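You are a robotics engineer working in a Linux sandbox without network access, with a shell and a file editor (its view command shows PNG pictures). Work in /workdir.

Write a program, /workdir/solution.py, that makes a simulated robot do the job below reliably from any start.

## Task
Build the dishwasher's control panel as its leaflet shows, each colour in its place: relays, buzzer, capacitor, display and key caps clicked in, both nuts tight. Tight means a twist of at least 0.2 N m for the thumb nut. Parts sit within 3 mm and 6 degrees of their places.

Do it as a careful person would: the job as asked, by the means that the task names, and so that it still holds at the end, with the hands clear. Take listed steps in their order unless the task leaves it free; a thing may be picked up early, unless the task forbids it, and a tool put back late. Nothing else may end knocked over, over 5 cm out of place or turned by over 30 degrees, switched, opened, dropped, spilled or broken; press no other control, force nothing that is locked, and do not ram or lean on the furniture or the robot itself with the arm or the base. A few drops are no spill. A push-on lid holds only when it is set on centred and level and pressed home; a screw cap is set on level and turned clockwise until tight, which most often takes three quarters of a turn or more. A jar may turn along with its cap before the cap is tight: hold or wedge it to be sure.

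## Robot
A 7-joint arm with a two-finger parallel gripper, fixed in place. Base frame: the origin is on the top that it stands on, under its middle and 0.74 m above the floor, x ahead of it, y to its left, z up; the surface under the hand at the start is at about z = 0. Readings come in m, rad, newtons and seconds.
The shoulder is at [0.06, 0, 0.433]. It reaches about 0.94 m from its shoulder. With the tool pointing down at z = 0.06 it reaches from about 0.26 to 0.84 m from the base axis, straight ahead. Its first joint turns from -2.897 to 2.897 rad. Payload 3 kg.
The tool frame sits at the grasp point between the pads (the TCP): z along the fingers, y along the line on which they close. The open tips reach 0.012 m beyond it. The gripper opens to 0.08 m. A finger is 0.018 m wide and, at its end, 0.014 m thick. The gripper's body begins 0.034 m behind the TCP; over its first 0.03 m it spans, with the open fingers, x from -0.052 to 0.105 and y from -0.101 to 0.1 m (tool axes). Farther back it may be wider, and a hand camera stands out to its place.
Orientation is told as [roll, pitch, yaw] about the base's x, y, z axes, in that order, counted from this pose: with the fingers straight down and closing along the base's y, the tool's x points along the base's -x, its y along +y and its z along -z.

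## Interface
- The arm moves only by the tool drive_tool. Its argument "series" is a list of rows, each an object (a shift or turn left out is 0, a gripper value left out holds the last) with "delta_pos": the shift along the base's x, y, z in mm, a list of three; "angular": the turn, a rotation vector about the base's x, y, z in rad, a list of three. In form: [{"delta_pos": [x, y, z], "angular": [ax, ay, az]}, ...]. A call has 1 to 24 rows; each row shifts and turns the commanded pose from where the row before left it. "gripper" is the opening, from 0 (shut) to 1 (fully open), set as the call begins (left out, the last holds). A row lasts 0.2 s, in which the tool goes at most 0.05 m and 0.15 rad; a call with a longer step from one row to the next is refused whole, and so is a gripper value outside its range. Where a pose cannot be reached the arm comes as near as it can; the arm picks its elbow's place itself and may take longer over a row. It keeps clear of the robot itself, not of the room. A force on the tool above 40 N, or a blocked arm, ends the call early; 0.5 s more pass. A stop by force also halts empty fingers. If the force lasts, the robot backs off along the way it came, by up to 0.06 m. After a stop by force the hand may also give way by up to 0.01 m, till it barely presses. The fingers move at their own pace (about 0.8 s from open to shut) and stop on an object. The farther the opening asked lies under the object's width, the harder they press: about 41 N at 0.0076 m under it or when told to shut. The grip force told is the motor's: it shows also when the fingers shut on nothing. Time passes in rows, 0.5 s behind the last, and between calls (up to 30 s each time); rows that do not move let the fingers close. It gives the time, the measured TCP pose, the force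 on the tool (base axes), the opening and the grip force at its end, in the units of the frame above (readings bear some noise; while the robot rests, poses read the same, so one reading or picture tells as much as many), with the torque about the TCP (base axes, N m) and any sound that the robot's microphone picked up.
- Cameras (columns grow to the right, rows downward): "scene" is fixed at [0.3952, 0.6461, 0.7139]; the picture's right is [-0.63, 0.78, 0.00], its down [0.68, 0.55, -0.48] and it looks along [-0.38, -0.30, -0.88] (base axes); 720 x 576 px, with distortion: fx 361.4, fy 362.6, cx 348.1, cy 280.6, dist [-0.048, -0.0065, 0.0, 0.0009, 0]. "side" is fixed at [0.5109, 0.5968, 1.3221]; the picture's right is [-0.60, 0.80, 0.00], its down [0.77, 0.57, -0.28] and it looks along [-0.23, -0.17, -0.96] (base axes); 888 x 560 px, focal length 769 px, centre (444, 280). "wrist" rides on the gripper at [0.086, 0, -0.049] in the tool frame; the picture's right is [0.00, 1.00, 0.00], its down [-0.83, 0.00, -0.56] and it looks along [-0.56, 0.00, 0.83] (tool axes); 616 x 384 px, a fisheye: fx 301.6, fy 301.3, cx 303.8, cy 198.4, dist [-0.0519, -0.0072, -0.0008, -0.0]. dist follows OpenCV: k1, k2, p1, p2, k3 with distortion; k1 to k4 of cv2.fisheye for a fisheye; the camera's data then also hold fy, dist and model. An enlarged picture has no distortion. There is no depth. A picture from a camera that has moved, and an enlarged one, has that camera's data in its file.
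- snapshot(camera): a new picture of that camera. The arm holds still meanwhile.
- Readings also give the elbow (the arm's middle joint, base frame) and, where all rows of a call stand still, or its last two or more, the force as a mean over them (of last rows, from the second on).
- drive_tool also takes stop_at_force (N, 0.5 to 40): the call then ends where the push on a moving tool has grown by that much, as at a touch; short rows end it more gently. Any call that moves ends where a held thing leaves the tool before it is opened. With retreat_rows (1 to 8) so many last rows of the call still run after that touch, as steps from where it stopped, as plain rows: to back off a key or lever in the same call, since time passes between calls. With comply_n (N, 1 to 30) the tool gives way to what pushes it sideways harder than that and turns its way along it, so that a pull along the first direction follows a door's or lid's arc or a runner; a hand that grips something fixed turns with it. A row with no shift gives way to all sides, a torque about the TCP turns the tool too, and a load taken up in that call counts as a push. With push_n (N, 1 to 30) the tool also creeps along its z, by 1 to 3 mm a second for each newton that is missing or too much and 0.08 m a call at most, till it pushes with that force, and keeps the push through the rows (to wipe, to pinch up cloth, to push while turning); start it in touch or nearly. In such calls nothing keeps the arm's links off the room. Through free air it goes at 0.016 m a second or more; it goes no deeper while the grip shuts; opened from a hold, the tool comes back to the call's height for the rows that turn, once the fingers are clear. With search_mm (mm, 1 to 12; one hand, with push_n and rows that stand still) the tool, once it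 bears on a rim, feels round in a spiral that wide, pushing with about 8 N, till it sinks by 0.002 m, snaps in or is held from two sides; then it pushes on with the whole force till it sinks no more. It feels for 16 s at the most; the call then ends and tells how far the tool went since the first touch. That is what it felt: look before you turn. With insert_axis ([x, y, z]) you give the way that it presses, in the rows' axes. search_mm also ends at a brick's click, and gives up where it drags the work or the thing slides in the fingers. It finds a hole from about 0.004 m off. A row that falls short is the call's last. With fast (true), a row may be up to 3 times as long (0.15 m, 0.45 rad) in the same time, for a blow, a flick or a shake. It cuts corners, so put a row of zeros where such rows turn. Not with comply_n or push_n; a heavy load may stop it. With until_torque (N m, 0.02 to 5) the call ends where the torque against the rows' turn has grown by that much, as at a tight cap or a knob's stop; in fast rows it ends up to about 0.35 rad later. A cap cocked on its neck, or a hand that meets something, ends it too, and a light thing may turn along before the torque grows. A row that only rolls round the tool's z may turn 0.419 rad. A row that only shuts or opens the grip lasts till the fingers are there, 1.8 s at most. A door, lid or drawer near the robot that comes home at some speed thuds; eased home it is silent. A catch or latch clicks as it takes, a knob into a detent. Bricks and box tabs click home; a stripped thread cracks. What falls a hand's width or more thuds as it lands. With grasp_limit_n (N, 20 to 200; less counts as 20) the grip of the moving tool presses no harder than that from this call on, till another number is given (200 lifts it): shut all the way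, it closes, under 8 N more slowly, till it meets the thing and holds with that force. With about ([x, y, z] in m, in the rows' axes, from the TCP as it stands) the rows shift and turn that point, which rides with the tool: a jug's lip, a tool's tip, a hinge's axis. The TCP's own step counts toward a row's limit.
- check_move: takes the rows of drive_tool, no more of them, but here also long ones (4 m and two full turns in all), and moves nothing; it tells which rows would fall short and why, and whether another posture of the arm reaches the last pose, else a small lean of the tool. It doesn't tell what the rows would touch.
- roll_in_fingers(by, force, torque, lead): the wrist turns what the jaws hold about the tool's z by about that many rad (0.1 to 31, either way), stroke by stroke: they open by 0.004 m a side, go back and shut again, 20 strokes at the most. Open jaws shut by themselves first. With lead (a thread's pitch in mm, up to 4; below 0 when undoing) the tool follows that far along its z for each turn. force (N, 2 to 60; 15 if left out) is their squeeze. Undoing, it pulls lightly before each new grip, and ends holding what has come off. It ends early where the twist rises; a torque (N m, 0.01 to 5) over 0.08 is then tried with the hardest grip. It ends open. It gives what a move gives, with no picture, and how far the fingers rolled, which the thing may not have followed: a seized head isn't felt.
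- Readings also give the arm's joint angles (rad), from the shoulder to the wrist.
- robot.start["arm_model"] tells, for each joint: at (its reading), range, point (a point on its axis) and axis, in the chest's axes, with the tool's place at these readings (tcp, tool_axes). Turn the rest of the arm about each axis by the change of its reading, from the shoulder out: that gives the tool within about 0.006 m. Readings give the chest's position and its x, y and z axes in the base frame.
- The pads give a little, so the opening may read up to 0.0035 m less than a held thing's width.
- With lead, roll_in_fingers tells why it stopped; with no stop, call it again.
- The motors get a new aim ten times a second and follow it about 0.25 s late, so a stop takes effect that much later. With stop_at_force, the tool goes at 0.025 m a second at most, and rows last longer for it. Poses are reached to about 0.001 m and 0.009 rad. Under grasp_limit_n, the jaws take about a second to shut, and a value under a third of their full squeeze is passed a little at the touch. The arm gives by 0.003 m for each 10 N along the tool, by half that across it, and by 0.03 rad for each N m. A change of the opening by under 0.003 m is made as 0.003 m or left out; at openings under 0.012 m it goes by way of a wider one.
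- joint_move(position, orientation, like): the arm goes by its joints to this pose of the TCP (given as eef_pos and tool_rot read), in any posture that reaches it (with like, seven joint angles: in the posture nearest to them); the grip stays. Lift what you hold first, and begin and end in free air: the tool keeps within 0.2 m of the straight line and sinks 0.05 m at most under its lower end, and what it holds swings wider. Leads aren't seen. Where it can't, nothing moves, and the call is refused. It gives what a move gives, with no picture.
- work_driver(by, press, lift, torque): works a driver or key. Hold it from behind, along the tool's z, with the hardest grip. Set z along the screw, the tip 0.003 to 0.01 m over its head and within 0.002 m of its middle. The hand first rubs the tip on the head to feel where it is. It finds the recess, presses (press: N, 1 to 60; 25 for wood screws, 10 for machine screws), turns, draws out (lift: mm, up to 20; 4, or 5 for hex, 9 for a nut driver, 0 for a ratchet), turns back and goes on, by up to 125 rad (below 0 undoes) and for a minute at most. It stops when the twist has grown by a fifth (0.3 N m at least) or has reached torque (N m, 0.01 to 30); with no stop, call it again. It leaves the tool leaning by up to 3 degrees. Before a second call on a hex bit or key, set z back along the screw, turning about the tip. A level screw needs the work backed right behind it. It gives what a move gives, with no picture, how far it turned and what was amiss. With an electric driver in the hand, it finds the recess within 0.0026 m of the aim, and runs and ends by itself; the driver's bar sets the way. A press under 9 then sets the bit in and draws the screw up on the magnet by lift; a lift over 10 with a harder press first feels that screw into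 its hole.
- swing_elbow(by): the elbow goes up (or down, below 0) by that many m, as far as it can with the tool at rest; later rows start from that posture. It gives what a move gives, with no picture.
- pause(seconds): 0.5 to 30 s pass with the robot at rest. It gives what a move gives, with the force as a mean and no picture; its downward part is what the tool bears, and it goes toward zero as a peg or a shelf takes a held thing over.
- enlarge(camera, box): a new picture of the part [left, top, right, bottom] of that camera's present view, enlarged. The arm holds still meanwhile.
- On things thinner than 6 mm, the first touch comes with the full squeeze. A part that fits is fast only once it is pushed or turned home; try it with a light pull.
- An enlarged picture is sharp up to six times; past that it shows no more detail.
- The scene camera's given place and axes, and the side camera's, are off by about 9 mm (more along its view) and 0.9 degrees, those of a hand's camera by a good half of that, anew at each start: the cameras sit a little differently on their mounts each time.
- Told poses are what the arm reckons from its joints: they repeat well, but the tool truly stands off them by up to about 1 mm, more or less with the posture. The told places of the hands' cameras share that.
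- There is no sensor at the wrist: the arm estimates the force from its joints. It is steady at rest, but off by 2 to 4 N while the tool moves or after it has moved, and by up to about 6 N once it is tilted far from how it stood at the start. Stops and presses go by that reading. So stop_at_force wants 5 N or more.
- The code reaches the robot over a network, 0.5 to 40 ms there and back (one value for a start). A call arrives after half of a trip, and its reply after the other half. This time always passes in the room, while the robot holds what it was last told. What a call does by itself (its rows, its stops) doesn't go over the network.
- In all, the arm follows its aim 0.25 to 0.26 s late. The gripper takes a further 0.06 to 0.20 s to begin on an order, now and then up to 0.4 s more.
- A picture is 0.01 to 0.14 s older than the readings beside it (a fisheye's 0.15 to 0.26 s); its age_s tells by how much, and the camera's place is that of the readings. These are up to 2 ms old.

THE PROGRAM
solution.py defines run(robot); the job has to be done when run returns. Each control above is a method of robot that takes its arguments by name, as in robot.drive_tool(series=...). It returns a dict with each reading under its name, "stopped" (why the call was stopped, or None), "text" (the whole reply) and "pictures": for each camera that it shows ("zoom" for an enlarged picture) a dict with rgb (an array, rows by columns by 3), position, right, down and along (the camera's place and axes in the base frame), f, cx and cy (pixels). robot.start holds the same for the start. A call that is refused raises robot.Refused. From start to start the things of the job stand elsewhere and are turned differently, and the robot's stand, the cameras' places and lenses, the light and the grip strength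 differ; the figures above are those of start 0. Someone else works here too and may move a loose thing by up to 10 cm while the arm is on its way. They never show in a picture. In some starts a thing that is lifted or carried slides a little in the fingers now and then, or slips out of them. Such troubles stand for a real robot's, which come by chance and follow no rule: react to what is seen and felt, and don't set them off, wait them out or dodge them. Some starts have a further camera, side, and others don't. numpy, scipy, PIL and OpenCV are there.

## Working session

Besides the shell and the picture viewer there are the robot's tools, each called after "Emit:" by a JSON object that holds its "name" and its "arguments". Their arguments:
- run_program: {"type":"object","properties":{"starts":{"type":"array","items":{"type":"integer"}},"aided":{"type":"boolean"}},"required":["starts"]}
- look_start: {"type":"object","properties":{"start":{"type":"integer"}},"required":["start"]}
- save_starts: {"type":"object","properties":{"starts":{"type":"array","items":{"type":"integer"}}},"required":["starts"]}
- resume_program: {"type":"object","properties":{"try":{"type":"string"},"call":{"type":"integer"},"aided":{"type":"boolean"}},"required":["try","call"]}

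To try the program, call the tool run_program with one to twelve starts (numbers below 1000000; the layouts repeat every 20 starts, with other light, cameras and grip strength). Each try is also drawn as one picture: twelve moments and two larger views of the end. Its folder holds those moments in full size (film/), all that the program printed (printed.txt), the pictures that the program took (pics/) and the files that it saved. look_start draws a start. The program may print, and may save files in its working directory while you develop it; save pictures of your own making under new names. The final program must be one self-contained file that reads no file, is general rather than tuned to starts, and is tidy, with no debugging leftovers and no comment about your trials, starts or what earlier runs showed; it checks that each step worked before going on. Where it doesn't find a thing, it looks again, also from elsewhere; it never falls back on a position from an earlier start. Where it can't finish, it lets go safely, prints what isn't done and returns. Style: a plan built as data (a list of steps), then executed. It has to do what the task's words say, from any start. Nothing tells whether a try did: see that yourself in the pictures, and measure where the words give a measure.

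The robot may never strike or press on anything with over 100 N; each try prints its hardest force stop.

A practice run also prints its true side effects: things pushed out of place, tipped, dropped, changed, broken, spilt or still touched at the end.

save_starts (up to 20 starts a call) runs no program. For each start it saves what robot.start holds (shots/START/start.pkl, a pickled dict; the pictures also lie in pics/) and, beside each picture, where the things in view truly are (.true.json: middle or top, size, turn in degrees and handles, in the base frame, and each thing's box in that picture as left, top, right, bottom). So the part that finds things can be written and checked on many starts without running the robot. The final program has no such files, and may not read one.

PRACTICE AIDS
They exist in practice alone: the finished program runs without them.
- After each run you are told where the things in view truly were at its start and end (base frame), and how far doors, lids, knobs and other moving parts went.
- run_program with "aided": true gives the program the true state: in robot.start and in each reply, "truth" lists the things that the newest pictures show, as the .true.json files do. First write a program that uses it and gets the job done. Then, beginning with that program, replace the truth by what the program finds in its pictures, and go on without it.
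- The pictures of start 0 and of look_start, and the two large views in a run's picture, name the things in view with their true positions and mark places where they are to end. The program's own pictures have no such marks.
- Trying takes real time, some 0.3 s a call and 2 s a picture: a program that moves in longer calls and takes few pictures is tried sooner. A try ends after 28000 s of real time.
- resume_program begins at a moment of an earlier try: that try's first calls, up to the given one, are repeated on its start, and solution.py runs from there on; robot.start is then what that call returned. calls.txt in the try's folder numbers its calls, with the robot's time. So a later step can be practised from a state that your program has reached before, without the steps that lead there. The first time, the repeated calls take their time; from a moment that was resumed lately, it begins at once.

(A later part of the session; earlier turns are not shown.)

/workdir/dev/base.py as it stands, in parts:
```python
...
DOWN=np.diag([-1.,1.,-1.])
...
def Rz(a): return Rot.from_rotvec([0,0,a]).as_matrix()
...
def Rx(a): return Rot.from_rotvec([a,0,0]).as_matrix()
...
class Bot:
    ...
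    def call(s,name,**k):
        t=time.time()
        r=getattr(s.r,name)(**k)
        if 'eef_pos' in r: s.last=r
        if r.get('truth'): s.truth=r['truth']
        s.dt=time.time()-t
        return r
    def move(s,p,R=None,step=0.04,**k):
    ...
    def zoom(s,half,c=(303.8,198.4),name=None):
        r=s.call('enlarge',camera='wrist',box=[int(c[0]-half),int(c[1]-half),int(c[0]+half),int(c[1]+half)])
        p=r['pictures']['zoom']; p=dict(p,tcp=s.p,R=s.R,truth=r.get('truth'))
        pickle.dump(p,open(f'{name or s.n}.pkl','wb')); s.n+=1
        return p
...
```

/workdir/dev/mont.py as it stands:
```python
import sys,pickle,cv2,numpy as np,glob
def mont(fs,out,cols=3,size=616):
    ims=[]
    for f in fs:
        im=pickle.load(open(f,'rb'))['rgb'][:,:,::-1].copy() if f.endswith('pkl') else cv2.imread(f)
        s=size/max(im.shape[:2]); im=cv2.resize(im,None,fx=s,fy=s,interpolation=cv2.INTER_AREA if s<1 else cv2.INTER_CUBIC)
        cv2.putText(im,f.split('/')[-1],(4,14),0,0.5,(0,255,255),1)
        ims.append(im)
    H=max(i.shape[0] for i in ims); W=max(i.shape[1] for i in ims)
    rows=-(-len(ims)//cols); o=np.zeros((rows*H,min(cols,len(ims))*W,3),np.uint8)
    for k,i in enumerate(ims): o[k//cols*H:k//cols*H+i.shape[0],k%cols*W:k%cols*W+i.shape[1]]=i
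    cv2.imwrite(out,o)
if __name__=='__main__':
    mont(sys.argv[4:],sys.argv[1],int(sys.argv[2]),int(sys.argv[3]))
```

View /workdir/pics/m1.png

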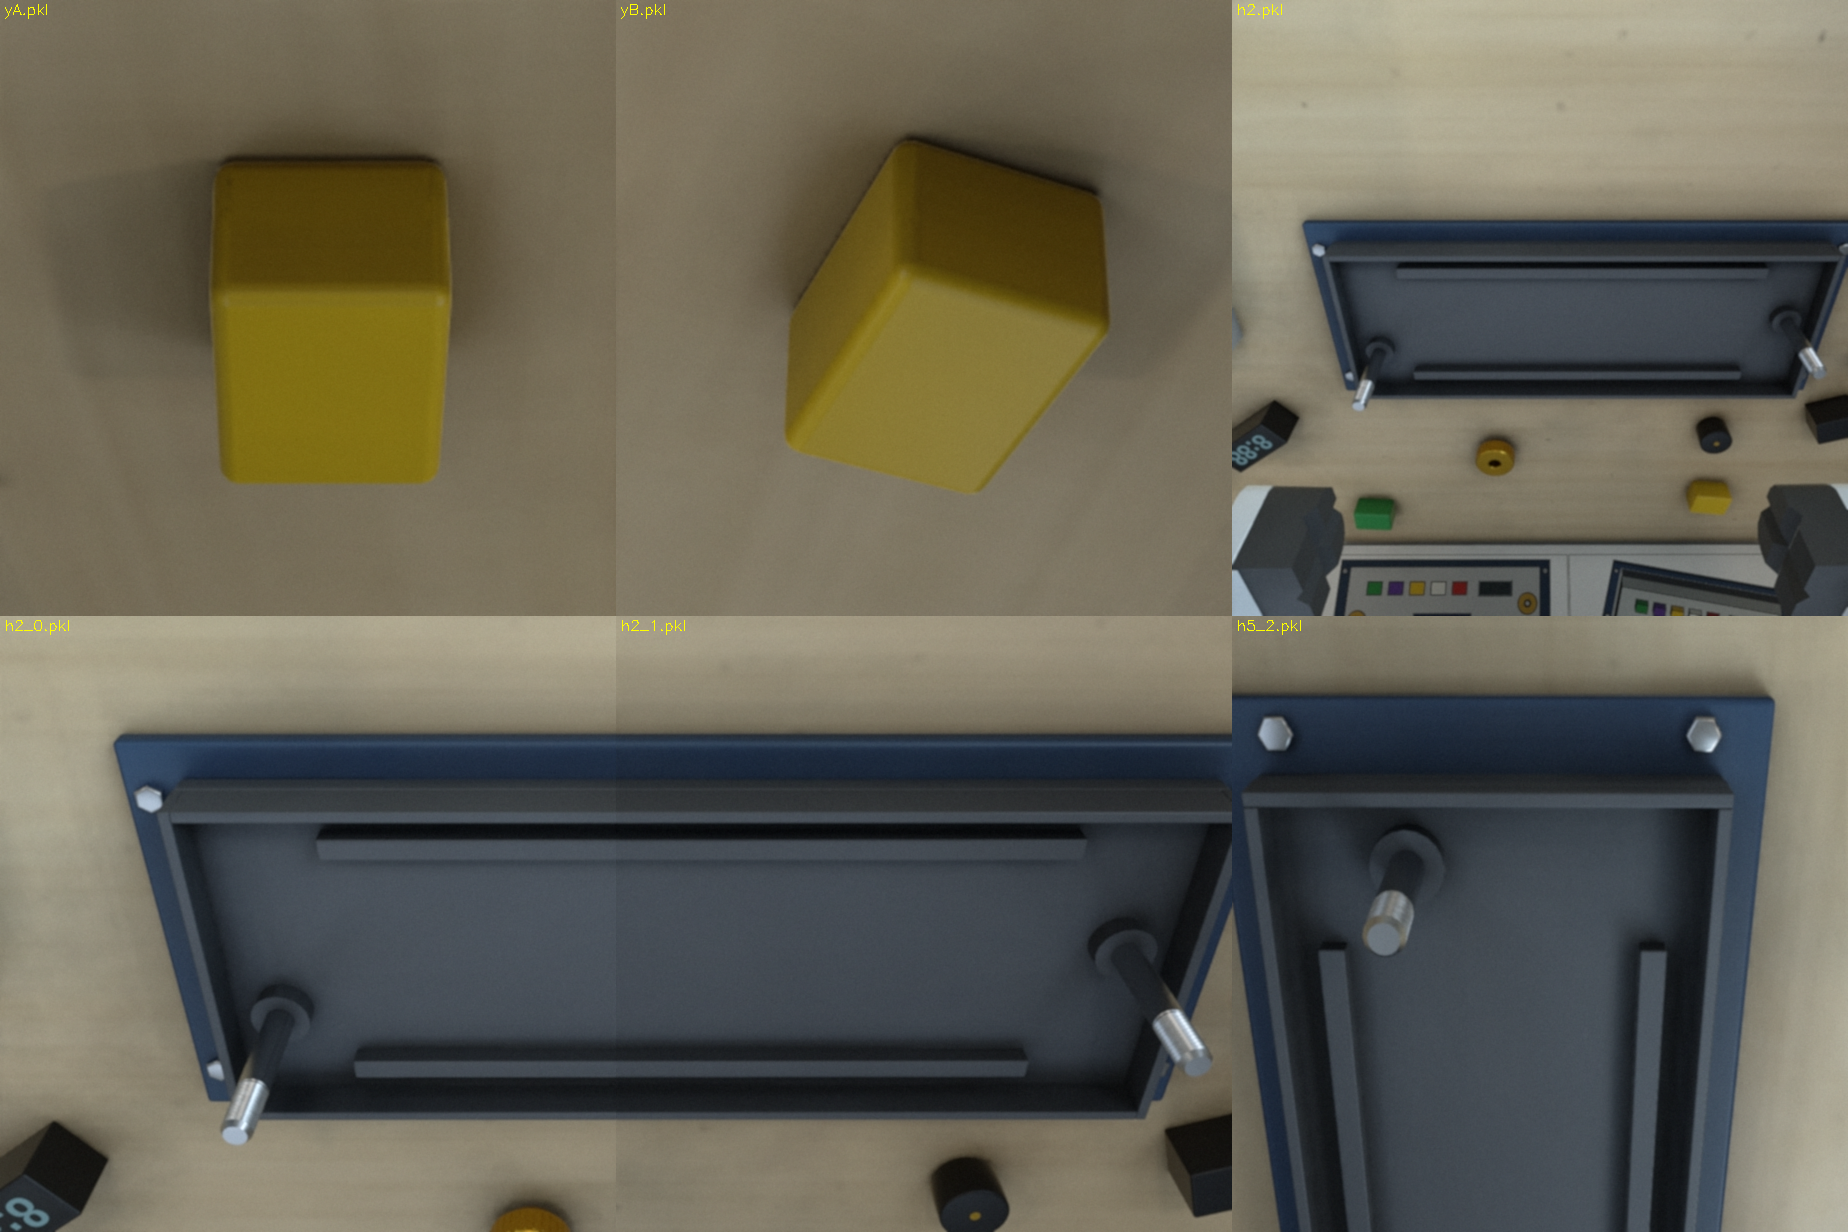

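```bash
cd /workdir; cat > dev/fit0.py <<'E'
import numpy as np, pickle, cv2
from scipy.spatial.transform import Rotation as Rot
from scipy.optimize import least_squares
np.set_printoptions(precision=4,suppress=True,linewidth=170)
def rv(w): return cv2.Rodrigues(np.asarray(w,float))[0]
class V:
    def __init__(s,p):
        if isinstance(p,str): s.name=p; p=pickle.load(open(p,'rb'))
        s.p=p; s.img=cv2.GaussianBlur(p['rgb'].astype(np.float32),(0,0),0.8)
        A=np.array([p['right'],p['down'],p['along']]).T; u,_,vt=np.linalg.svd(A); s.A=u@vt; s.C=np.array(p['position'])
    def pose(s,cal): return s.C+s.A@cal[:3], s.A@rv(cal[3:6])
    def proj(s,P,cal):
        C,A=s.pose(cal); q=(P-C)@A; p=s.p
        if p.get('model')=='fisheye':
            r=np.hypot(q[:,0],q[:,1])+1e-12; t=np.arctan2(r,q[:,2]); k=p['dist']; td=t*(1+k[0]*t**2+k[1]*t**4+k[2]*t**6+k[3]*t**8)
            return np.c_[p['f']*td*q[:,0]/r+p['cx']-.5,p['fy']*td*q[:,1]/r+p['cy']-.5]
        return np.c_[p['f']*q[:,0]/q[:,2]+p['cx']-.5,p['f']*q[:,1]/q[:,2]+p['cy']-.5]
    def ray(s,uv,cal):
        C,A=s.pose(cal); p=s.p
        d=A@np.array([(uv[0]+.5-p['cx'])/p['f'],(uv[1]+.5-p['cy'])/p['f'],1]); return C,d/np.linalg.norm(d)
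    def onz(s,uv,z,cal):
        C,d=s.ray(uv,cal); return C+d*(z-C[2])/d[2]
def tri(obs,cal):
    M=np.zeros((3,3));b=np.zeros(3)
    for v,uv in obs:
        C,d=v.ray(uv,cal); Q=np.eye(3)-np.outer(d,d); M+=Q;b+=Q@C
    return np.linalg.solve(M,b)
def seg(a,b,n,trim=0.08):
    a,b=np.array(a,float),np.array(b,float); t=np.linspace(trim,1-trim,n)[:,None]
    return np.c_[a+(b-a)*t,np.tile((b-a)/np.linalg.norm(b-a),(n,1))]
def rect(cx,cy,sx,sy,z,n=12,m=None,trim=0.1):
    x0,x1,y0,y1=cx-sx/2,cx+sx/2,cy-sy/2,cy+sy/2; m=m or n
    return np.vstack([seg((x0,y0,z),(x1,y0,z),n,trim),seg((x1,y0,z),(x1,y1,z),m,trim),seg((x1,y1,z),(x0,y1,z),n,trim),seg((x0,y1,z),(x0,y0,z),m,trim)])
def circ(cx,cy,r,z,n=24):
    a=np.arange(n)*2*np.pi/n; return np.c_[cx+r*np.cos(a),cy+r*np.sin(a),np.full(n,z),-np.sin(a),np.cos(a),0*a]
def hidden(P,C,boxes,eps=0.0006):
    h=np.zeros(len(P),bool); d=C-P; d/=np.linalg.norm(d,axis=1)[:,None]
    for c,s in boxes:
        lo=(np.array(c)-np.array(s)/2+eps-P)/d; hi=(np.array(c)+np.array(s)/2-eps-P)/d
        t0=np.minimum(lo,hi).max(1); t1=np.maximum(lo,hi).min(1); h|=(t1>t0)&(t1>0)
    return h
def search(v,uv,nrm,w):
    s=np.arange(-w-1,w+2,1.0); t=np.c_[-nrm[:,1],nrm[:,0]]
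    prof=0
    for o in (-2,0,2):
        g=uv[:,None]+nrm[:,None]*s[None,:,None]+o*t[:,None]
        prof=prof+cv2.remap(v.img,g[...,0].astype(np.float32),g[...,1].astype(np.float32),cv2.INTER_LINEAR,borderMode=cv2.BORDER_REPLICATE)/3
    G=np.linalg.norm(prof[:,2:]-prof[:,:-2],axis=2)/2; s=s[1:-1]
    pk=np.zeros_like(G,bool); pk[:,1:-1]=(G[:,1:-1]>=G[:,2:])&(G[:,1:-1]>G[:,:-2])
    k=np.argmax(np.sqrt(G)*pk*np.exp(-0.5*(s/(0.6*w))**2),1).clip(1,len(s)-2); i=np.arange(len(k))
    a,b,c=G[i,k-1],G[i,k],G[i,k+1]; off=s[k]+(0.5*(a-c)/np.minimum(a-2*b+c,-1e-6)).clip(-1,1)
    return off,b*pk[i,k]
def fit(views,model,x,free,widths,cal,freecal=False,perview=0,show=None,thr=2.0):
    """model(x)-> samples(N,6), boxes ; x dict with X,Y,Z,yaw"""
    x=dict(x); cal=np.array(cal,float); nv=len(views); pv=np.zeros((nv,6))
    def world(x):
        S,B=model(x); R=rv([0,0,x['yaw']])@rv([x.get('rx',0),x.get('ry',0),0]); t=np.array([x['X'],x['Y'],x['Z']]); return S[:,:3]@R.T+t,S[:,3:]@R.T,S,B,R,t
    for w in widths:
        P,T,S,B,R,t=world(x); obs=[]
        for j,v in enumerate(views):
            c=cal+pv[j]; uv=v.proj(P,c); d=v.proj(P+T*1e-4,c)-uv; d/=np.linalg.norm(d,axis=1)[:,None]; n=np.c_[-d[:,1],d[:,0]]
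            H,W=v.img.shape[:2]; ok=(uv>4).all(1)&(uv[:,0]<W-4)&(uv[:,1]<H-4)&~hidden(S[:,:3],(v.pose(c)[0]-t)@R,B)
            i=np.where(ok)[0]
            if len(i)==0: obs.append((i,uv[i],n[i])); continue
            ww=max(3,int(w*v.p['f']/np.linalg.norm(v.C-t)/1000))
            off,g=search(v,uv[i],n[i],ww); k=g>thr
            obs.append((i[k],uv[i[k]]+n[i[k]]*off[k,None],n[i[k]]))
        def res(z):
            y=dict(x); y.update(zip(free,z)); c=z[len(free):len(free)+6] if freecal else cal; P=world(y)[0]
            return np.concatenate([((v.proj(P[i],c+pv[j])-q)*n).sum(1) for j,(v,(i,q,n)) in enumerate(zip(views,obs))])
        z0=np.r_[[x[k] for k in free],cal if freecal else []]
        r=least_squares(res,z0,loss='cauchy',f_scale=max(0.7,w/2),x_scale=0.001,max_nfev=15)
        x.update(zip(free,r.x)); 
        if freecal: cal=r.x[len(free):]
        if perview and w<=widths[-1]*2:
            P=world(x)[0]
            for j,(v,(i,q,n)) in enumerate(zip(views,obs)):
                if len(i)>10: pv[j]=least_squares(lambda z:np.r_[((v.proj(P[i],cal+z)-q)*n).sum(1),z/np.r_[[.001]*3,[.002]*3]],pv[j],loss='cauchy',f_scale=.7,x_scale=.001,max_nfev=8).x
    print('n',len(r.fun),'mad',np.median(abs(r.fun)),'inl',np.mean(abs(r.fun)<1.5))
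    if show:
        ims=[];P=world(x)[0]
        for j in show:
            v=views[j]; im=v.p['rgb'][:,:,::-1].copy(); i,q,n=obs[j]
            for a in v.proj(P[i],cal+pv[j]): cv2.circle(im,(int(a[0]*16),int(a[1]*16)),16,(0,0,255),-1,cv2.LINE_AA,4)
            ims.append(cv2.resize(im,(616,616)))
        while len(ims)%3: ims.append(ims[0]*0)
        cv2.imwrite('/workdir/pics/m1.png',np.vstack([np.hstack(ims[k:k+3]) for k in range(0,len(ims),3)]))
    return x,cal
def pr(x): print({k:round(float(v)*(57.296 if k in('yaw','rx','ry') else 1000),2) for k,v in x.items()})
E
cat > dev/m_h.py <<'E'
from fit0 import *
import glob
R='/workdir/runs/007_start0/'; z=np.zeros(6)
h0=V('/workdir/runs/005_start0/hous0.pkl'); h2=V(R+'h2.pkl')
for a,b in (((117,256),(72,222)),((562,256),None),((130,269),(94,258)),((132,384),(128,405)),((557,343),(587,372)),((187,286),(165,270)),((497,286),(536,270)),((159,374),(148,348)),((130,424),(122,397))):
    print(tri([(h0,a),(h2,b)],z) if b else h0.onz(a,0.004,z))
E
cd dev; python3 m_h.py
```

```text
[0.1858 0.253  0.003 ]
[0.1848 0.5484 0.004 ]
[0.196  0.2694 0.0239]
[0.2614 0.2851 0.063 ]
[0.2382 0.517  0.0622]
[0.2062 0.3032 0.0184]
[0.2055 0.4998 0.0185]
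[0.2627 0.2839 0.0137]
[0.2923 0.2675 0.0242]
```

```bash
cd /workdir/dev; cat > m_h.py <<'E'
from fit0 import *
import glob
R='/workdir/runs/007_start0/'
views=[V(R+f'h{k}.pkl') for k in range(9)]+[V(R+f'h{k}_{j}.pkl') for k in range(9) for j in range(4)]
def model(x):
    g=lambda k:x[k]
    S=[rect(0,0,x['px'],x['py'],x['pz'],20,10),rect(0,0,x['ox'],x['oy'],x['oz'],20,10),rect(0,0,x['ox']-2*x['t'],x['oy']-2*x['t'],x['oz'],20,10)]
    for s in (-1,1): S.append(rect(0,s*x['ry_'],x['rl'],x['rw'],x['rz'],16,2,0.2))
    S+= [circ(x['ax'],x['ay'],x['sr'],x['sz'],16),circ(x['bx'],x['by'],x['sr'],x['sz'],16),circ(x['ax'],x['ay'],x['br'],x['bz'],16),circ(x['bx'],x['by'],x['br'],x['bz'],16)]
    B=[((0,s*(x['oy']-x['t'])/2,x['oz']/2),(x['ox'],x['t']+.0012,x['oz'])) for s in(-1,1)]+[((s*(x['ox']-x['t'])/2,0,x['oz']/2),(x['t']+.0012,x['oy'],x['oz'])) for s in(-1,1)]
    B+=[((x['ax'],x['ay'],.03),(.009,.009,.06)),((x['bx'],x['by'],.03),(.009,.009,.06))]
    return np.vstack(S),B
x=dict(X=.243,Y=.401,Z=0,yaw=-np.pi/2,px=.298,py=.116,pz=.004,ox=.27,oy=.1,oz=.024,t=.003,ry_=.036,rl=.2,rw=.005,rz=.018,ax=-.118,ay=-.004,bx=.118,by=.018,sr=.0035,sz=.063,br=.008,bz=.018)
x,cal=fit(views[:9],model,x,['X','Y','yaw'],[10,6,4],np.zeros(6),True)
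pr(x);print(cal*1000)
x,cal=fit(views,model,x,[k for k in x if k not in('Z',)],[2.5,1.5,1.2,1,1],cal,True,0,show=[2,5,8,9+8,9+9,9+22])
pr(x);print(cal*1000)
x,cal=fit(views,model,x,[k for k in x if k not in('Z','X','Y','yaw')],[1,1,1,1],cal,False,1,show=[2,5,8,9+8,9+9,9+22])
pr(x);print(cal*1000)
E
time python3 m_h.py
```

```text
n 2557 mad 0.7087258724396482 inl 0.7954634337113805
{'X': 242.17, 'Y': 400.35, 'Z': 0.0, 'yaw': -89.65, 'px': 298.0, 'py': 116.0, 'pz': 4.0, 'ox': 270.0, 'oy': 100.0, 'oz': 24.0, 't': 3.0, 'ry_': 36.0, 'rl': 200.0, 'rw': 5.0, 'rz': 18.0, 'ax': -118.0, 'ay': -4.0, 'bx': 118.0, 'by': 18.0, 'sr': 3.5, 'sz': 63.0, 'br': 8.0, 'bz': 18.0}
[-2.4202 -0.3032 -3.3839  3.7447  3.8571 -2.036 ]
n 6226 mad 0.2666917211361872 inl 0.9812078380982975
{'X': 243.19, 'Y': 402.03, 'Z': 0.0, 'yaw': -89.6, 'px': 323.83, 'py': 129.43, 'pz': 4.56, 'ox': 291.85, 'oy': 107.98, 'oz': 24.49, 't': 3.15, 'ry_': 38.96, 'rl': 216.03, 'rw': 6.39, 'rz': 18.0, 'ax': -127.62, 'ay': -4.28, 'bx': 127.73, 'by': 19.53, 'sr': 3.24, 'sz': 66.95, 'br': 8.63, 'bz': 18.2}
[ -2.4872   0.2749 -28.6918   5.3422   3.5685  -3.4186]
n 6222 mad 0.15412881965456854 inl 0.9852137576342013
{'X': 243.19, 'Y': 402.03, 'Z': 0.0, 'yaw': -89.6, 'px': 323.87, 'py': 129.37, 'pz': 4.55, 'ox': 291.86, 'oy': 108.0, 'oz': 24.48, 't': 3.14, 'ry_': 38.96, 'rl': 216.02, 'rw': 6.38, 'rz': 18.0, 'ax': -127.65, 'ay': -4.27, 'bx': 127.72, 'by': 19.53, 'sr': 3.24, 'sz': 66.94, 'br': 8.63, 'bz': 18.17}
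[ -2.4872   0.2749 -28.6918   5.3422   3.5685  -3.4186]
real	0m5.250s
user	0m8.902s
sys	0m0.311s
```

View /workdir/pics/m1.png

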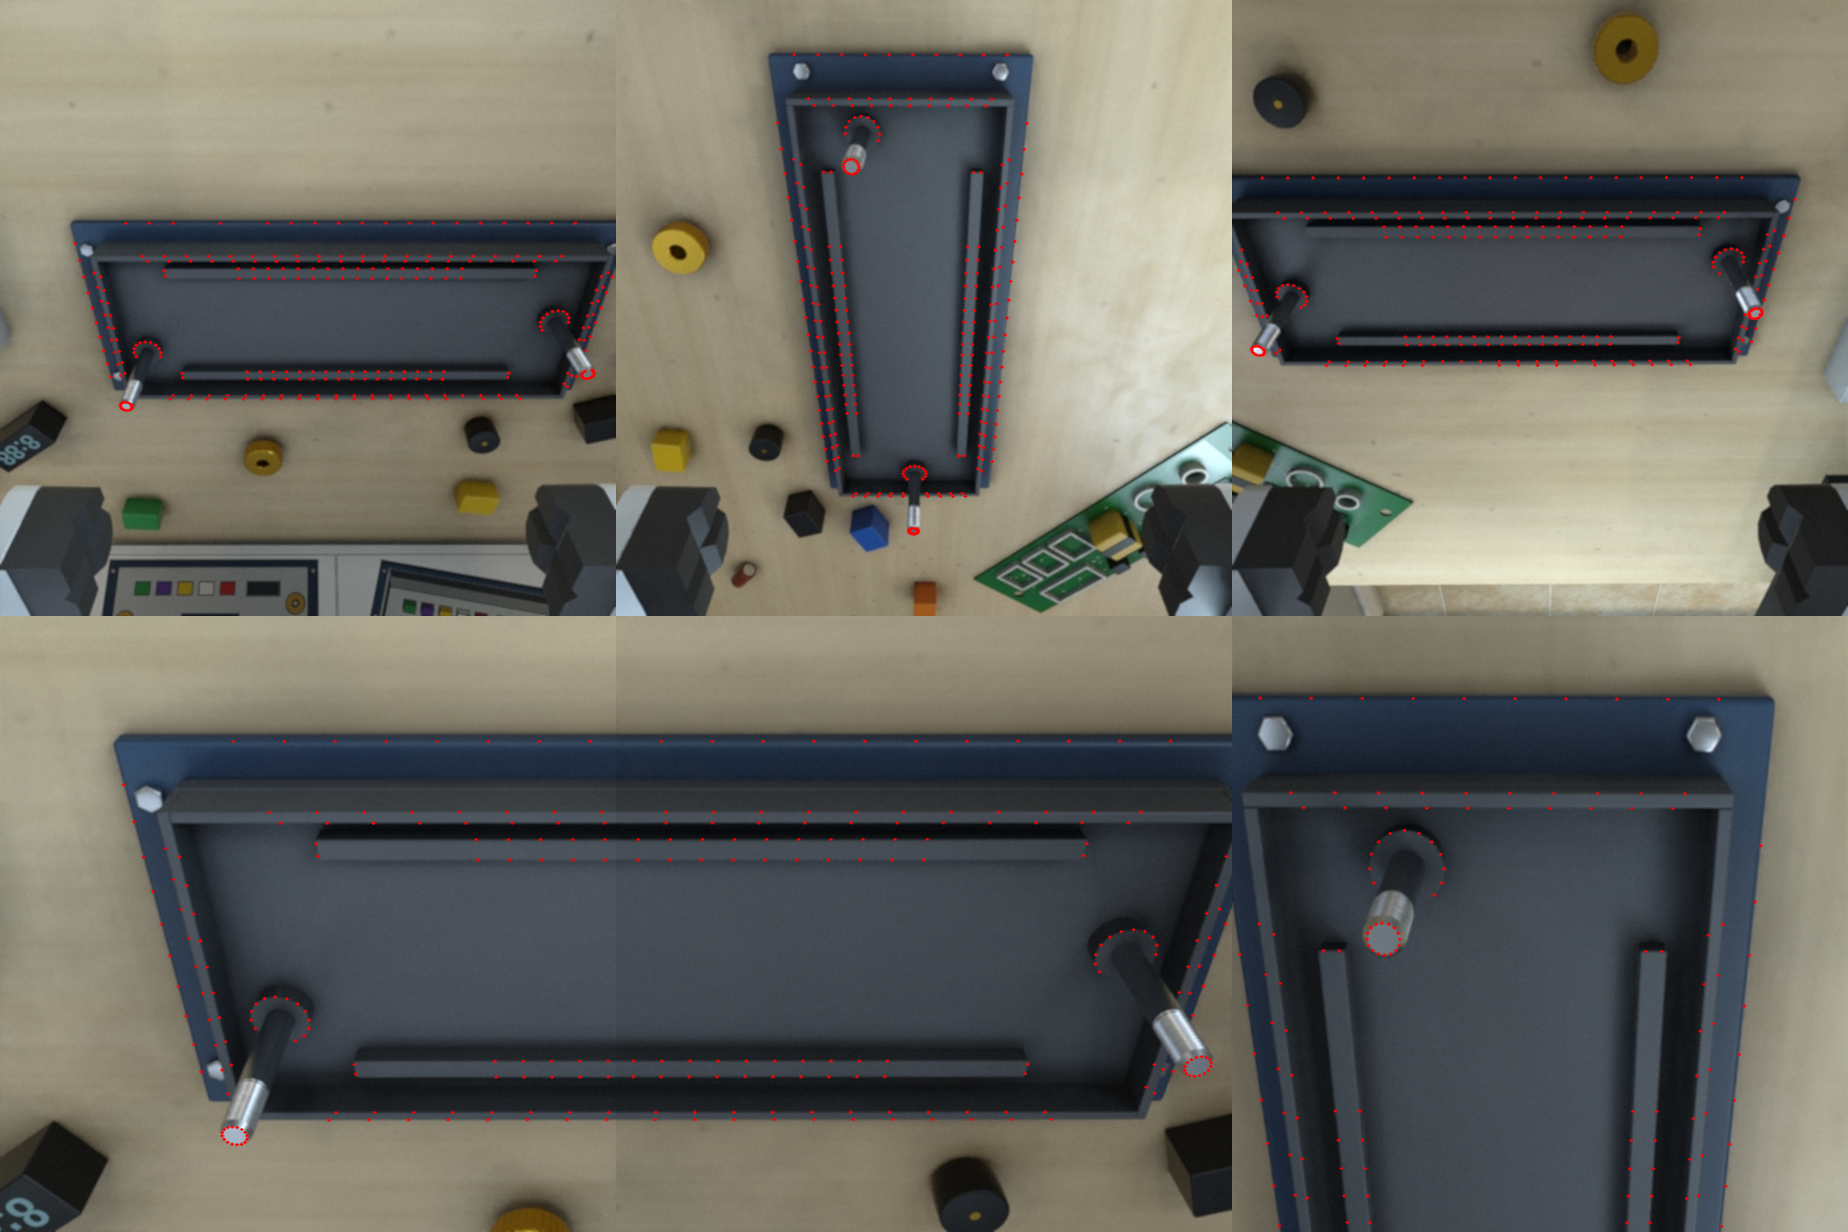

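```bash
cd /workdir/dev; sed -i "s/\[k for k in x if k not in('Z',)\]/[k for k in x if k not in('Z','ox','oy')]/; s/^x,cal=fit(views,model,x,\[k for k in x if k not in('Z','X'.*//" m_h.py; sed -i "s/^views=/views=[V('\/workdir\/runs\/005_start0\/hous0.pkl')]*0+/" m_h.py; python3 m_h.py | tail -5
cat > m_b.py <<'E'
from fit0 import *
R='/workdir/runs/005_start0/'
cal=np.array([-2.45,0.27,-4.2,5.3,3.6,-3.4])/1000
views=[V(R+f'board{k}.pkl') for k in range(3)]+[V(R+f'board{k}_{j}.pkl') for k in range(3) for j in range(3)]
v=views[0]
c=(v.onz((232,83),.003,cal)+v.onz((388,543),.003,cal))/2; print(c)
Rb=rv([0,0,np.radians(-130)])
for n,uv,z in (('hole',(278,100),.003),('hole',(316,525),.003),('capring',(271,159),.011),('buz',(271,228),.008),('tr',(277,305),.024),('r3',(271,375),.008),('r1',(271,486),.008),('disp',(351,445),.008),('sw5',(353,130),.015),('sw1',(352,354),.015)):
    print(n,(v.onz(uv,z,cal)-c)@Rb*1000)
E
python3 m_b.py
```

```text
n 6213 mad 0.28521355616696725 inl 0.9806856591018831
{'X': 242.14, 'Y': 400.41, 'Z': 0.0, 'yaw': -89.53, 'px': 299.62, 'py': 119.76, 'pz': 5.76, 'ox': 270.0, 'oy': 100.0, 'oz': 24.18, 't': 2.94, 'ry_': 36.05, 'rl': 199.9, 'rw': 5.91, 'rz': 18.17, 'ax': -118.09, 'ay': -3.96, 'bx': 118.16, 'by': 18.06, 'sr': 3.0, 'sz': 63.48, 'br': 7.99, 'bz': 18.38}
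[-2.4497  0.2729 -4.159   5.379   4.0733 -4.547 ]
{'X': 242.14, 'Y': 400.41, 'Z': 0.0, 'yaw': -89.53, 'px': 299.62, 'py': 119.76, 'pz': 5.76, 'ox': 270.0, 'oy': 100.0, 'oz': 24.18, 't': 2.94, 'ry_': 36.05, 'rl': 199.9, 'rw': 5.91, 'rz': 18.17, 'ax': -118.09, 'ay': -3.96, 'bx': 118.16, 'by': 18.06, 'sr': 3.0, 'sz': 63.48, 'br': 7.99, 'bz': 18.38}
[-2.4497  0.2729 -4.159   5.379   4.0733 -4.547 ]
[0.0709 0.6108 0.003 ]
hole [117.7765  17.8661   0.    ]
hole [-117.1087   -3.5521    0.    ]
capring [82.8033 21.1675  8.    ]
buz [46.0621 21.2813  5.    ]
tr [ 4.0095 17.1087 21.    ]
r3 [-33.83    21.1193   5.    ]
r1 [-94.0038  20.9972   5.    ]
disp [-71.8052 -22.3992   5.    ]
sw5 [ 97.3073 -22.6653  12.    ]
sw1 [-21.8366 -22.2795  12.    ]
```

```bash
cd /workdir/dev; cat > m_b.py <<'E'
from fit0 import *
R='/workdir/runs/005_start0/'
cal=np.array([-2.45,0.27,-4.2,5.3,3.8,-4])/1000
views=[V(R+f'board{k}.pkl') for k in range(3)]+[V(R+f'board{k}_{j}.pkl') for k in range(3) for j in range(3)]
def model(x):
    S=[rect(0,0,x['bx'],x['by'],x['bz'],20,10),circ(-.118,-.004,x['hr'],x['bz']),circ(.118,.018,x['hr'],x['bz'])]
    for k in 'cz': S+=[circ(x[k+'x'],x[k+'y'],x[k+'ri'],x[k+'h'],40),circ(x[k+'x'],x[k+'y'],x[k+'ro'],x[k+'h'],40)]
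    for k in range(3): S+=[rect(x['rx_']+k*x['rp'],x['ry_'],x['ra']+w,x['rb']+w,x['rh'],8) for w in(0,2*x['rw'])]
    S+=[rect(x['dx'],x['dy'],x['da']+w,x['db']+w,x['dh'],12,8) for w in(0,2*x['rw'])]
    B=[]
    for k in range(5): S.append(rect(x['sx']+k*x['sp'],x['sy'],x['sa'],x['sb'],x['sh'],5,5,.2)); B.append(((x['sx']+k*x['sp'],x['sy'],x['sh']/2),(x['sa'],x['sb'],x['sh'])))
    S.append(rect(x['tx'],x['ty'],x['ta'],x['tb'],x['th'],10)); B.append(((x['tx'],x['ty'],x['th']/2),(x['ta'],x['tb'],x['th'])))
    S.append(rect(x['tx'],x['ty'],x['ta2'],x['tb2'],x['th2'],10,3,.2))
    return np.vstack(S),B
x=dict(X=.0709,Y=.6108,Z=0,yaw=np.radians(-130),bx=.256,by=.088,bz=.002,hr=.0047,cx=.083,cy=.021,cri=.0073,cro=.0098,ch=.011,zx=.046,zy=.021,zri=.0113,zro=.0138,zh=.008,
 rx_=-.094,ry_=.021,rp=.03,ra=.0206,rb=.0286,rh=.008,rw=.0025,dx=-.072,dy=-.022,da=.0506,db=.0226,dh=.008,sx=-.022,sy=-.022,sp=.03,sa=.014,sb=.012,sh=.014,tx=.004,ty=.017,ta=.026,tb=.028,th=.024,ta2=.0265,tb2=.01,th2=.024)
x,cal=fit(views,model,x,['X','Y','yaw','Z'],[2,1.5,1,1],cal,False,1)
x,cal=fit(views,model,x,[k for k in x if k not in('Z','X','Y','yaw')],[1.5,1.2,1,.8,.6,.6,.6],cal,False,1,show=[3,4,5,6,7,8])
pr(x);print(cal*1000)
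E
python3 m_b.py; cp ../pics/m1.png ../pics/m2.png
cat > m_f.py <<'E'
from fit0 import *
R='/workdir/runs/006_start0/'
cal=np.array([-2.45,0.27,-4.2,5.3,3.8,-4])/1000
views=[V(R+f'fas{k}.pkl') for k in range(2)]+[V(R+f'fas0_{j}.pkl') for j in range(3)]+[V(R+'fas1z.pkl')]
def model(x):
    h=x['h']
    S=[rect(0,0,.27,.1,h,20,10),circ(-.118,-.004,x['hr'],h),circ(.118,.018,x['hr'],h)]
    for k in range(5): S.append(rect(x['sx']+k*x['sp'],x['sy'],x['sa'],x['sb'],h,5,5,.2))
    S+=[rect(x['dx'],x['dy'],x['da'],x['db'],h,12,8)]
    S.append(rect(x['tx'],x['ty'],x['ta'],x['tb'],x['th'],12,4,.2))
    return np.vstack(S),[]
x=dict(X=.211,Y=.058,Z=0,yaw=np.radians(-90),h=.027,hr=.0047,dx=-.072,dy=-.022,da=.047,db=.019,sx=-.022,sy=-.022,sp=.03,sa=.021,sb=.017,tx=0,ty=.015,ta=.078,tb=.014,th=.040)
x,cal=fit(views,model,x,['X','Y','yaw','h'],[4,2,1.5,1,1],cal,False,0)
pr(x)
x,cal=fit(views,model,x,[k for k in x if k not in('Z','X','Y','yaw','h','th')],[2,1.2,1,.8,.6,.6,.6],cal,False,1,show=range(6))
pr(x);print(cal*1000)
a,b=views[:2]
print('plate top corner',tri([(a,(588,176)),(b,(384,27))],cal),'bottom',tri([(a,(571,194)),(b,(381,50))],cal))
E
python3 m_f.py
```

```text
n 4269 mad 0.5784221717117436 inl 0.754509252752401
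n 4104 mad 0.2544101153272495 inl 0.9566276803118908
{'X': 71.11, 'Y': 610.42, 'Z': -0.16, 'yaw': -130.08, 'bx': 256.03, 'by': 87.95, 'bz': 2.88, 'hr': 4.69, 'cx': 83.07, 'cy': 21.01, 'cri': 7.28, 'cro': 9.85, 'ch': 9.58, 'zx': 46.07, 'zy': 21.03, 'zri': 11.3, 'zro': 13.84, 'zh': 7.55, 'rx_': -94.05, 'ry_': 21.03, 'rp': 30.04, 'ra': 20.84, 'rb': 28.9, 'rh': 7.54, 'rw': 2.0, 'dx': -71.76, 'dy': -22.17, 'da': 50.59, 'db': 22.84, 'dh': 8.59, 'sx': -21.84, 'sy': -21.91, 'sp': 30.1, 'sa': 13.45, 'sb': 12.36, 'sh': 14.2, 'tx': 4.04, 'ty': 17.08, 'ta': 26.08, 'tb': 28.14, 'th': 23.67, 'ta2': 27.07, 'tb2': 10.0, 'th2': 24.85}
[-2.45  0.27 -4.2   5.3   3.8  -4.  ]
n 779 mad 0.9155190139043696 inl 0.7740693196405648
{'X': 210.39, 'Y': 58.71, 'Z': 0.0, 'yaw': -89.99, 'h': 26.41, 'hr': 4.7, 'dx': -72.0, 'dy': -22.0, 'da': 47.0, 'db': 19.0, 'sx': -22.0, 'sy': -22.0, 'sp': 30.0, 'sa': 21.0, 'sb': 17.0, 'tx': 0.0, 'ty': 15.0, 'ta': 78.0, 'tb': 14.0, 'th': 40.0}
n 880 mad 0.274827540639243 inl 0.9409090909090909
{'X': 210.39, 'Y': 58.71, 'Z': 0.0, 'yaw': -89.99, 'h': 26.41, 'hr': 4.41, 'dx': -71.66, 'dy': -22.63, 'da': 47.52, 'db': 19.63, 'sx': -21.84, 'sy': -22.59, 'sp': 29.9, 'sa': 20.77, 'sb': 16.78, 'tx': 0.1, 'ty': 15.64, 'ta': 79.38, 'tb': 14.26, 'th': 40.0}
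[-2.45  0.27 -4.2   5.3   3.8  -4.  ]
plate top corner [0.1468 0.2105 0.1129] bottom [0.152  0.206  0.1023]
```

View /workdir/pics/m2.png

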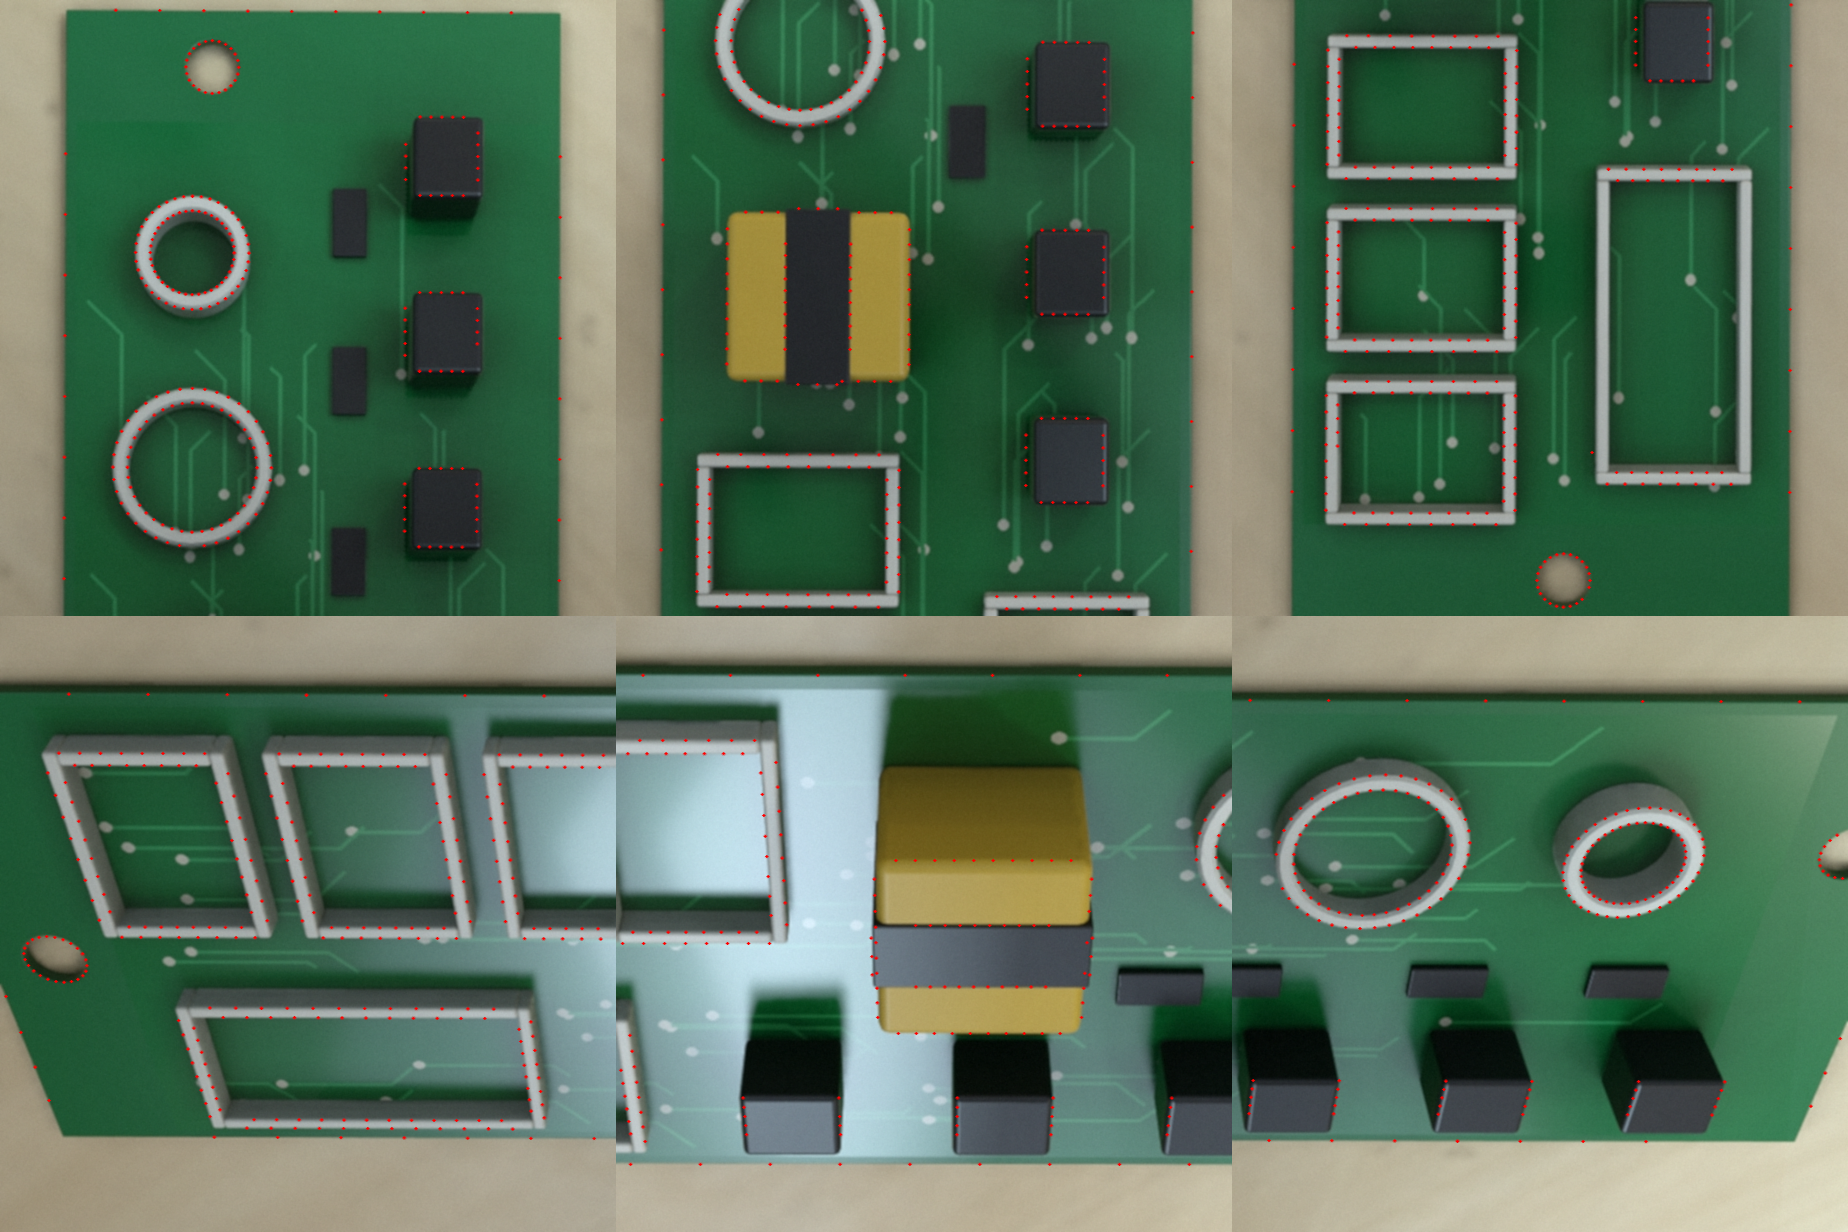

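```bash
cd /workdir
cat > solution.py <<'E'
import sys,os; sys.path.insert(0,'/workdir/dev')
from base import *
def run(robot):
    b=Bot(robot)
    S=robot.start['pictures']['scene']
    def sc(name,P,half):
        q=np.array([S['right'],S['down'],S['along']])@(np.array(P)-S['position']); u=S['f']*q[:2]/q[2]+[S['cx'],S['cy']]
        p=robot.enlarge(camera='scene',box=[int(u[0]-half),int(u[1]-half),int(u[0]+half),int(u[1]+half)])['pictures']['zoom']; pickle.dump(dict(p,tcp=b.p,R=b.R),open(name+'.pkl','wb'))
    print(S['along'],S['position'])
    sc('plate',[0.1,0,0.08],130)
    b.move([0.4,0.1,0.45],DOWN); b.move([0.4,-0.05,0.3],DOWN)
    # side-on: tool y along the view ray
    P=np.array([0.4,-0.02,0.33]); d=P-S['position']; d/=np.linalg.norm(d)
    R=Rx(np.arcsin(d[2]))@DOWN
    b.move(P-R[:,2]*-0.05,R,gripper=0.0); b.call('pause',seconds=.5); sc('side',b.p-0.07*b.R[:,2],110); sc('sidez',b.p,40); b.zoom(60,(303,320),name='closed')
    R2=R@Rz(np.pi/2)
    b.move(b.p,R2,gripper=0.4); b.call('pause',seconds=.5); sc('front',b.p-0.07*b.R[:,2],110); sc('frontz',b.p,45); b.zoom(70,(303,312),name='half')
E
```

```text
(no output)
```

Emit:
{"name": "run_program", "arguments": {"starts": [9]}}

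```text
start 9: the program ran to its end; ended at 10 s after 13 calls; force stops 0; side effects: none; picture: runs/008_start9/film.png
truly, at the start (base frame, m): circuit board middle [0.093, 0.623, 0.012], turned -57.0 degrees; panel fascia middle [0.193, -0.058, 0.021], turned -87.0 degrees; black relay middle [0.31, 0.504, 0.011], turned -37.0 degrees; blue relay middle [0.239, 0.608, 0.011], turned -14.0 degrees; orange relay middle [0.144, 0.343, 0.011], turned -166.0 degrees; display module middle [0.363, 0.185, 0.012], turned -133.0 degrees; round buzzer middle [0.434, 0.649, 0.008], turned -91.0 degrees; brown capacitor middle [0.403, 0.57, 0.007], turned 99.0 degrees; red key cap middle [0.436, 0.154, 0.008], turned 149.0 degrees; white key cap middle [0.371, -0.1, 0.008], turned 35.0 degrees; yellow key cap middle [0.372, 0.41, 0.008], turned -131.0 degrees; purple key cap middle [0.574, -0.068, 0.008], turned 68.0 degrees; green key cap middle [0.434, 0.246, 0.008], turned -125.0 degrees; thumb nut middle [0.385, 0.309, 0.008], turned -20.0 degrees; thumb nut middle [0.292, 0.016, 0.008], turned 37.0 degrees; panel leaflet middle [0.572, 0.3, 0.133], turned -90.0 degrees
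truly, at the end (base frame, m): circuit board middle [0.093, 0.623, 0.012], turned -57.0 degrees; panel fascia middle [0.193, -0.058, 0.021], turned -87.0 degrees; black relay middle [0.31, 0.504, 0.011], turned -37.0 degrees; blue relay middle [0.239, 0.608, 0.011], turned -14.0 degrees; orange relay middle [0.144, 0.343, 0.011], turned -166.0 degrees; display module middle [0.363, 0.185, 0.012], turned -133.0 degrees; round buzzer middle [0.434, 0.649, 0.008], turned -91.0 degrees; red key cap middle [0.436, 0.154, 0.008], turned 149.0 degrees; white key cap middle [0.371, -0.1, 0.008], turned 35.0 degrees; yellow key cap middle [0.372, 0.41, 0.008], turned -131.0 degrees; purple key cap middle [0.574, -0.068, 0.008], turned 68.0 degrees; green key cap middle [0.434, 0.246, 0.008], turned -125.0 degrees; thumb nut middle [0.385, 0.309, 0.008], turned -20.0 degrees; thumb nut middle [0.292, 0.016, 0.008], turned 37.0 degrees; chipped impeller middle [0.203, -0.25, 0.011], turned -90.0 degrees; panel leaflet middle [0.572, 0.3, 0.133], turned -90.0 degrees
[ 0.099   0.8382 -0.5362] [ 0.4013 -0.4892  0.5582]
```

```bash
cd /workdir; R=runs/008_start9; python3 dev/mont.py pics/m1.png 3 640 $R/side.pkl $R/front.pkl $R/plate.pkl $R/sidez.pkl $R/frontz.pkl $R/half.pkl
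```

```text
(no output)
```

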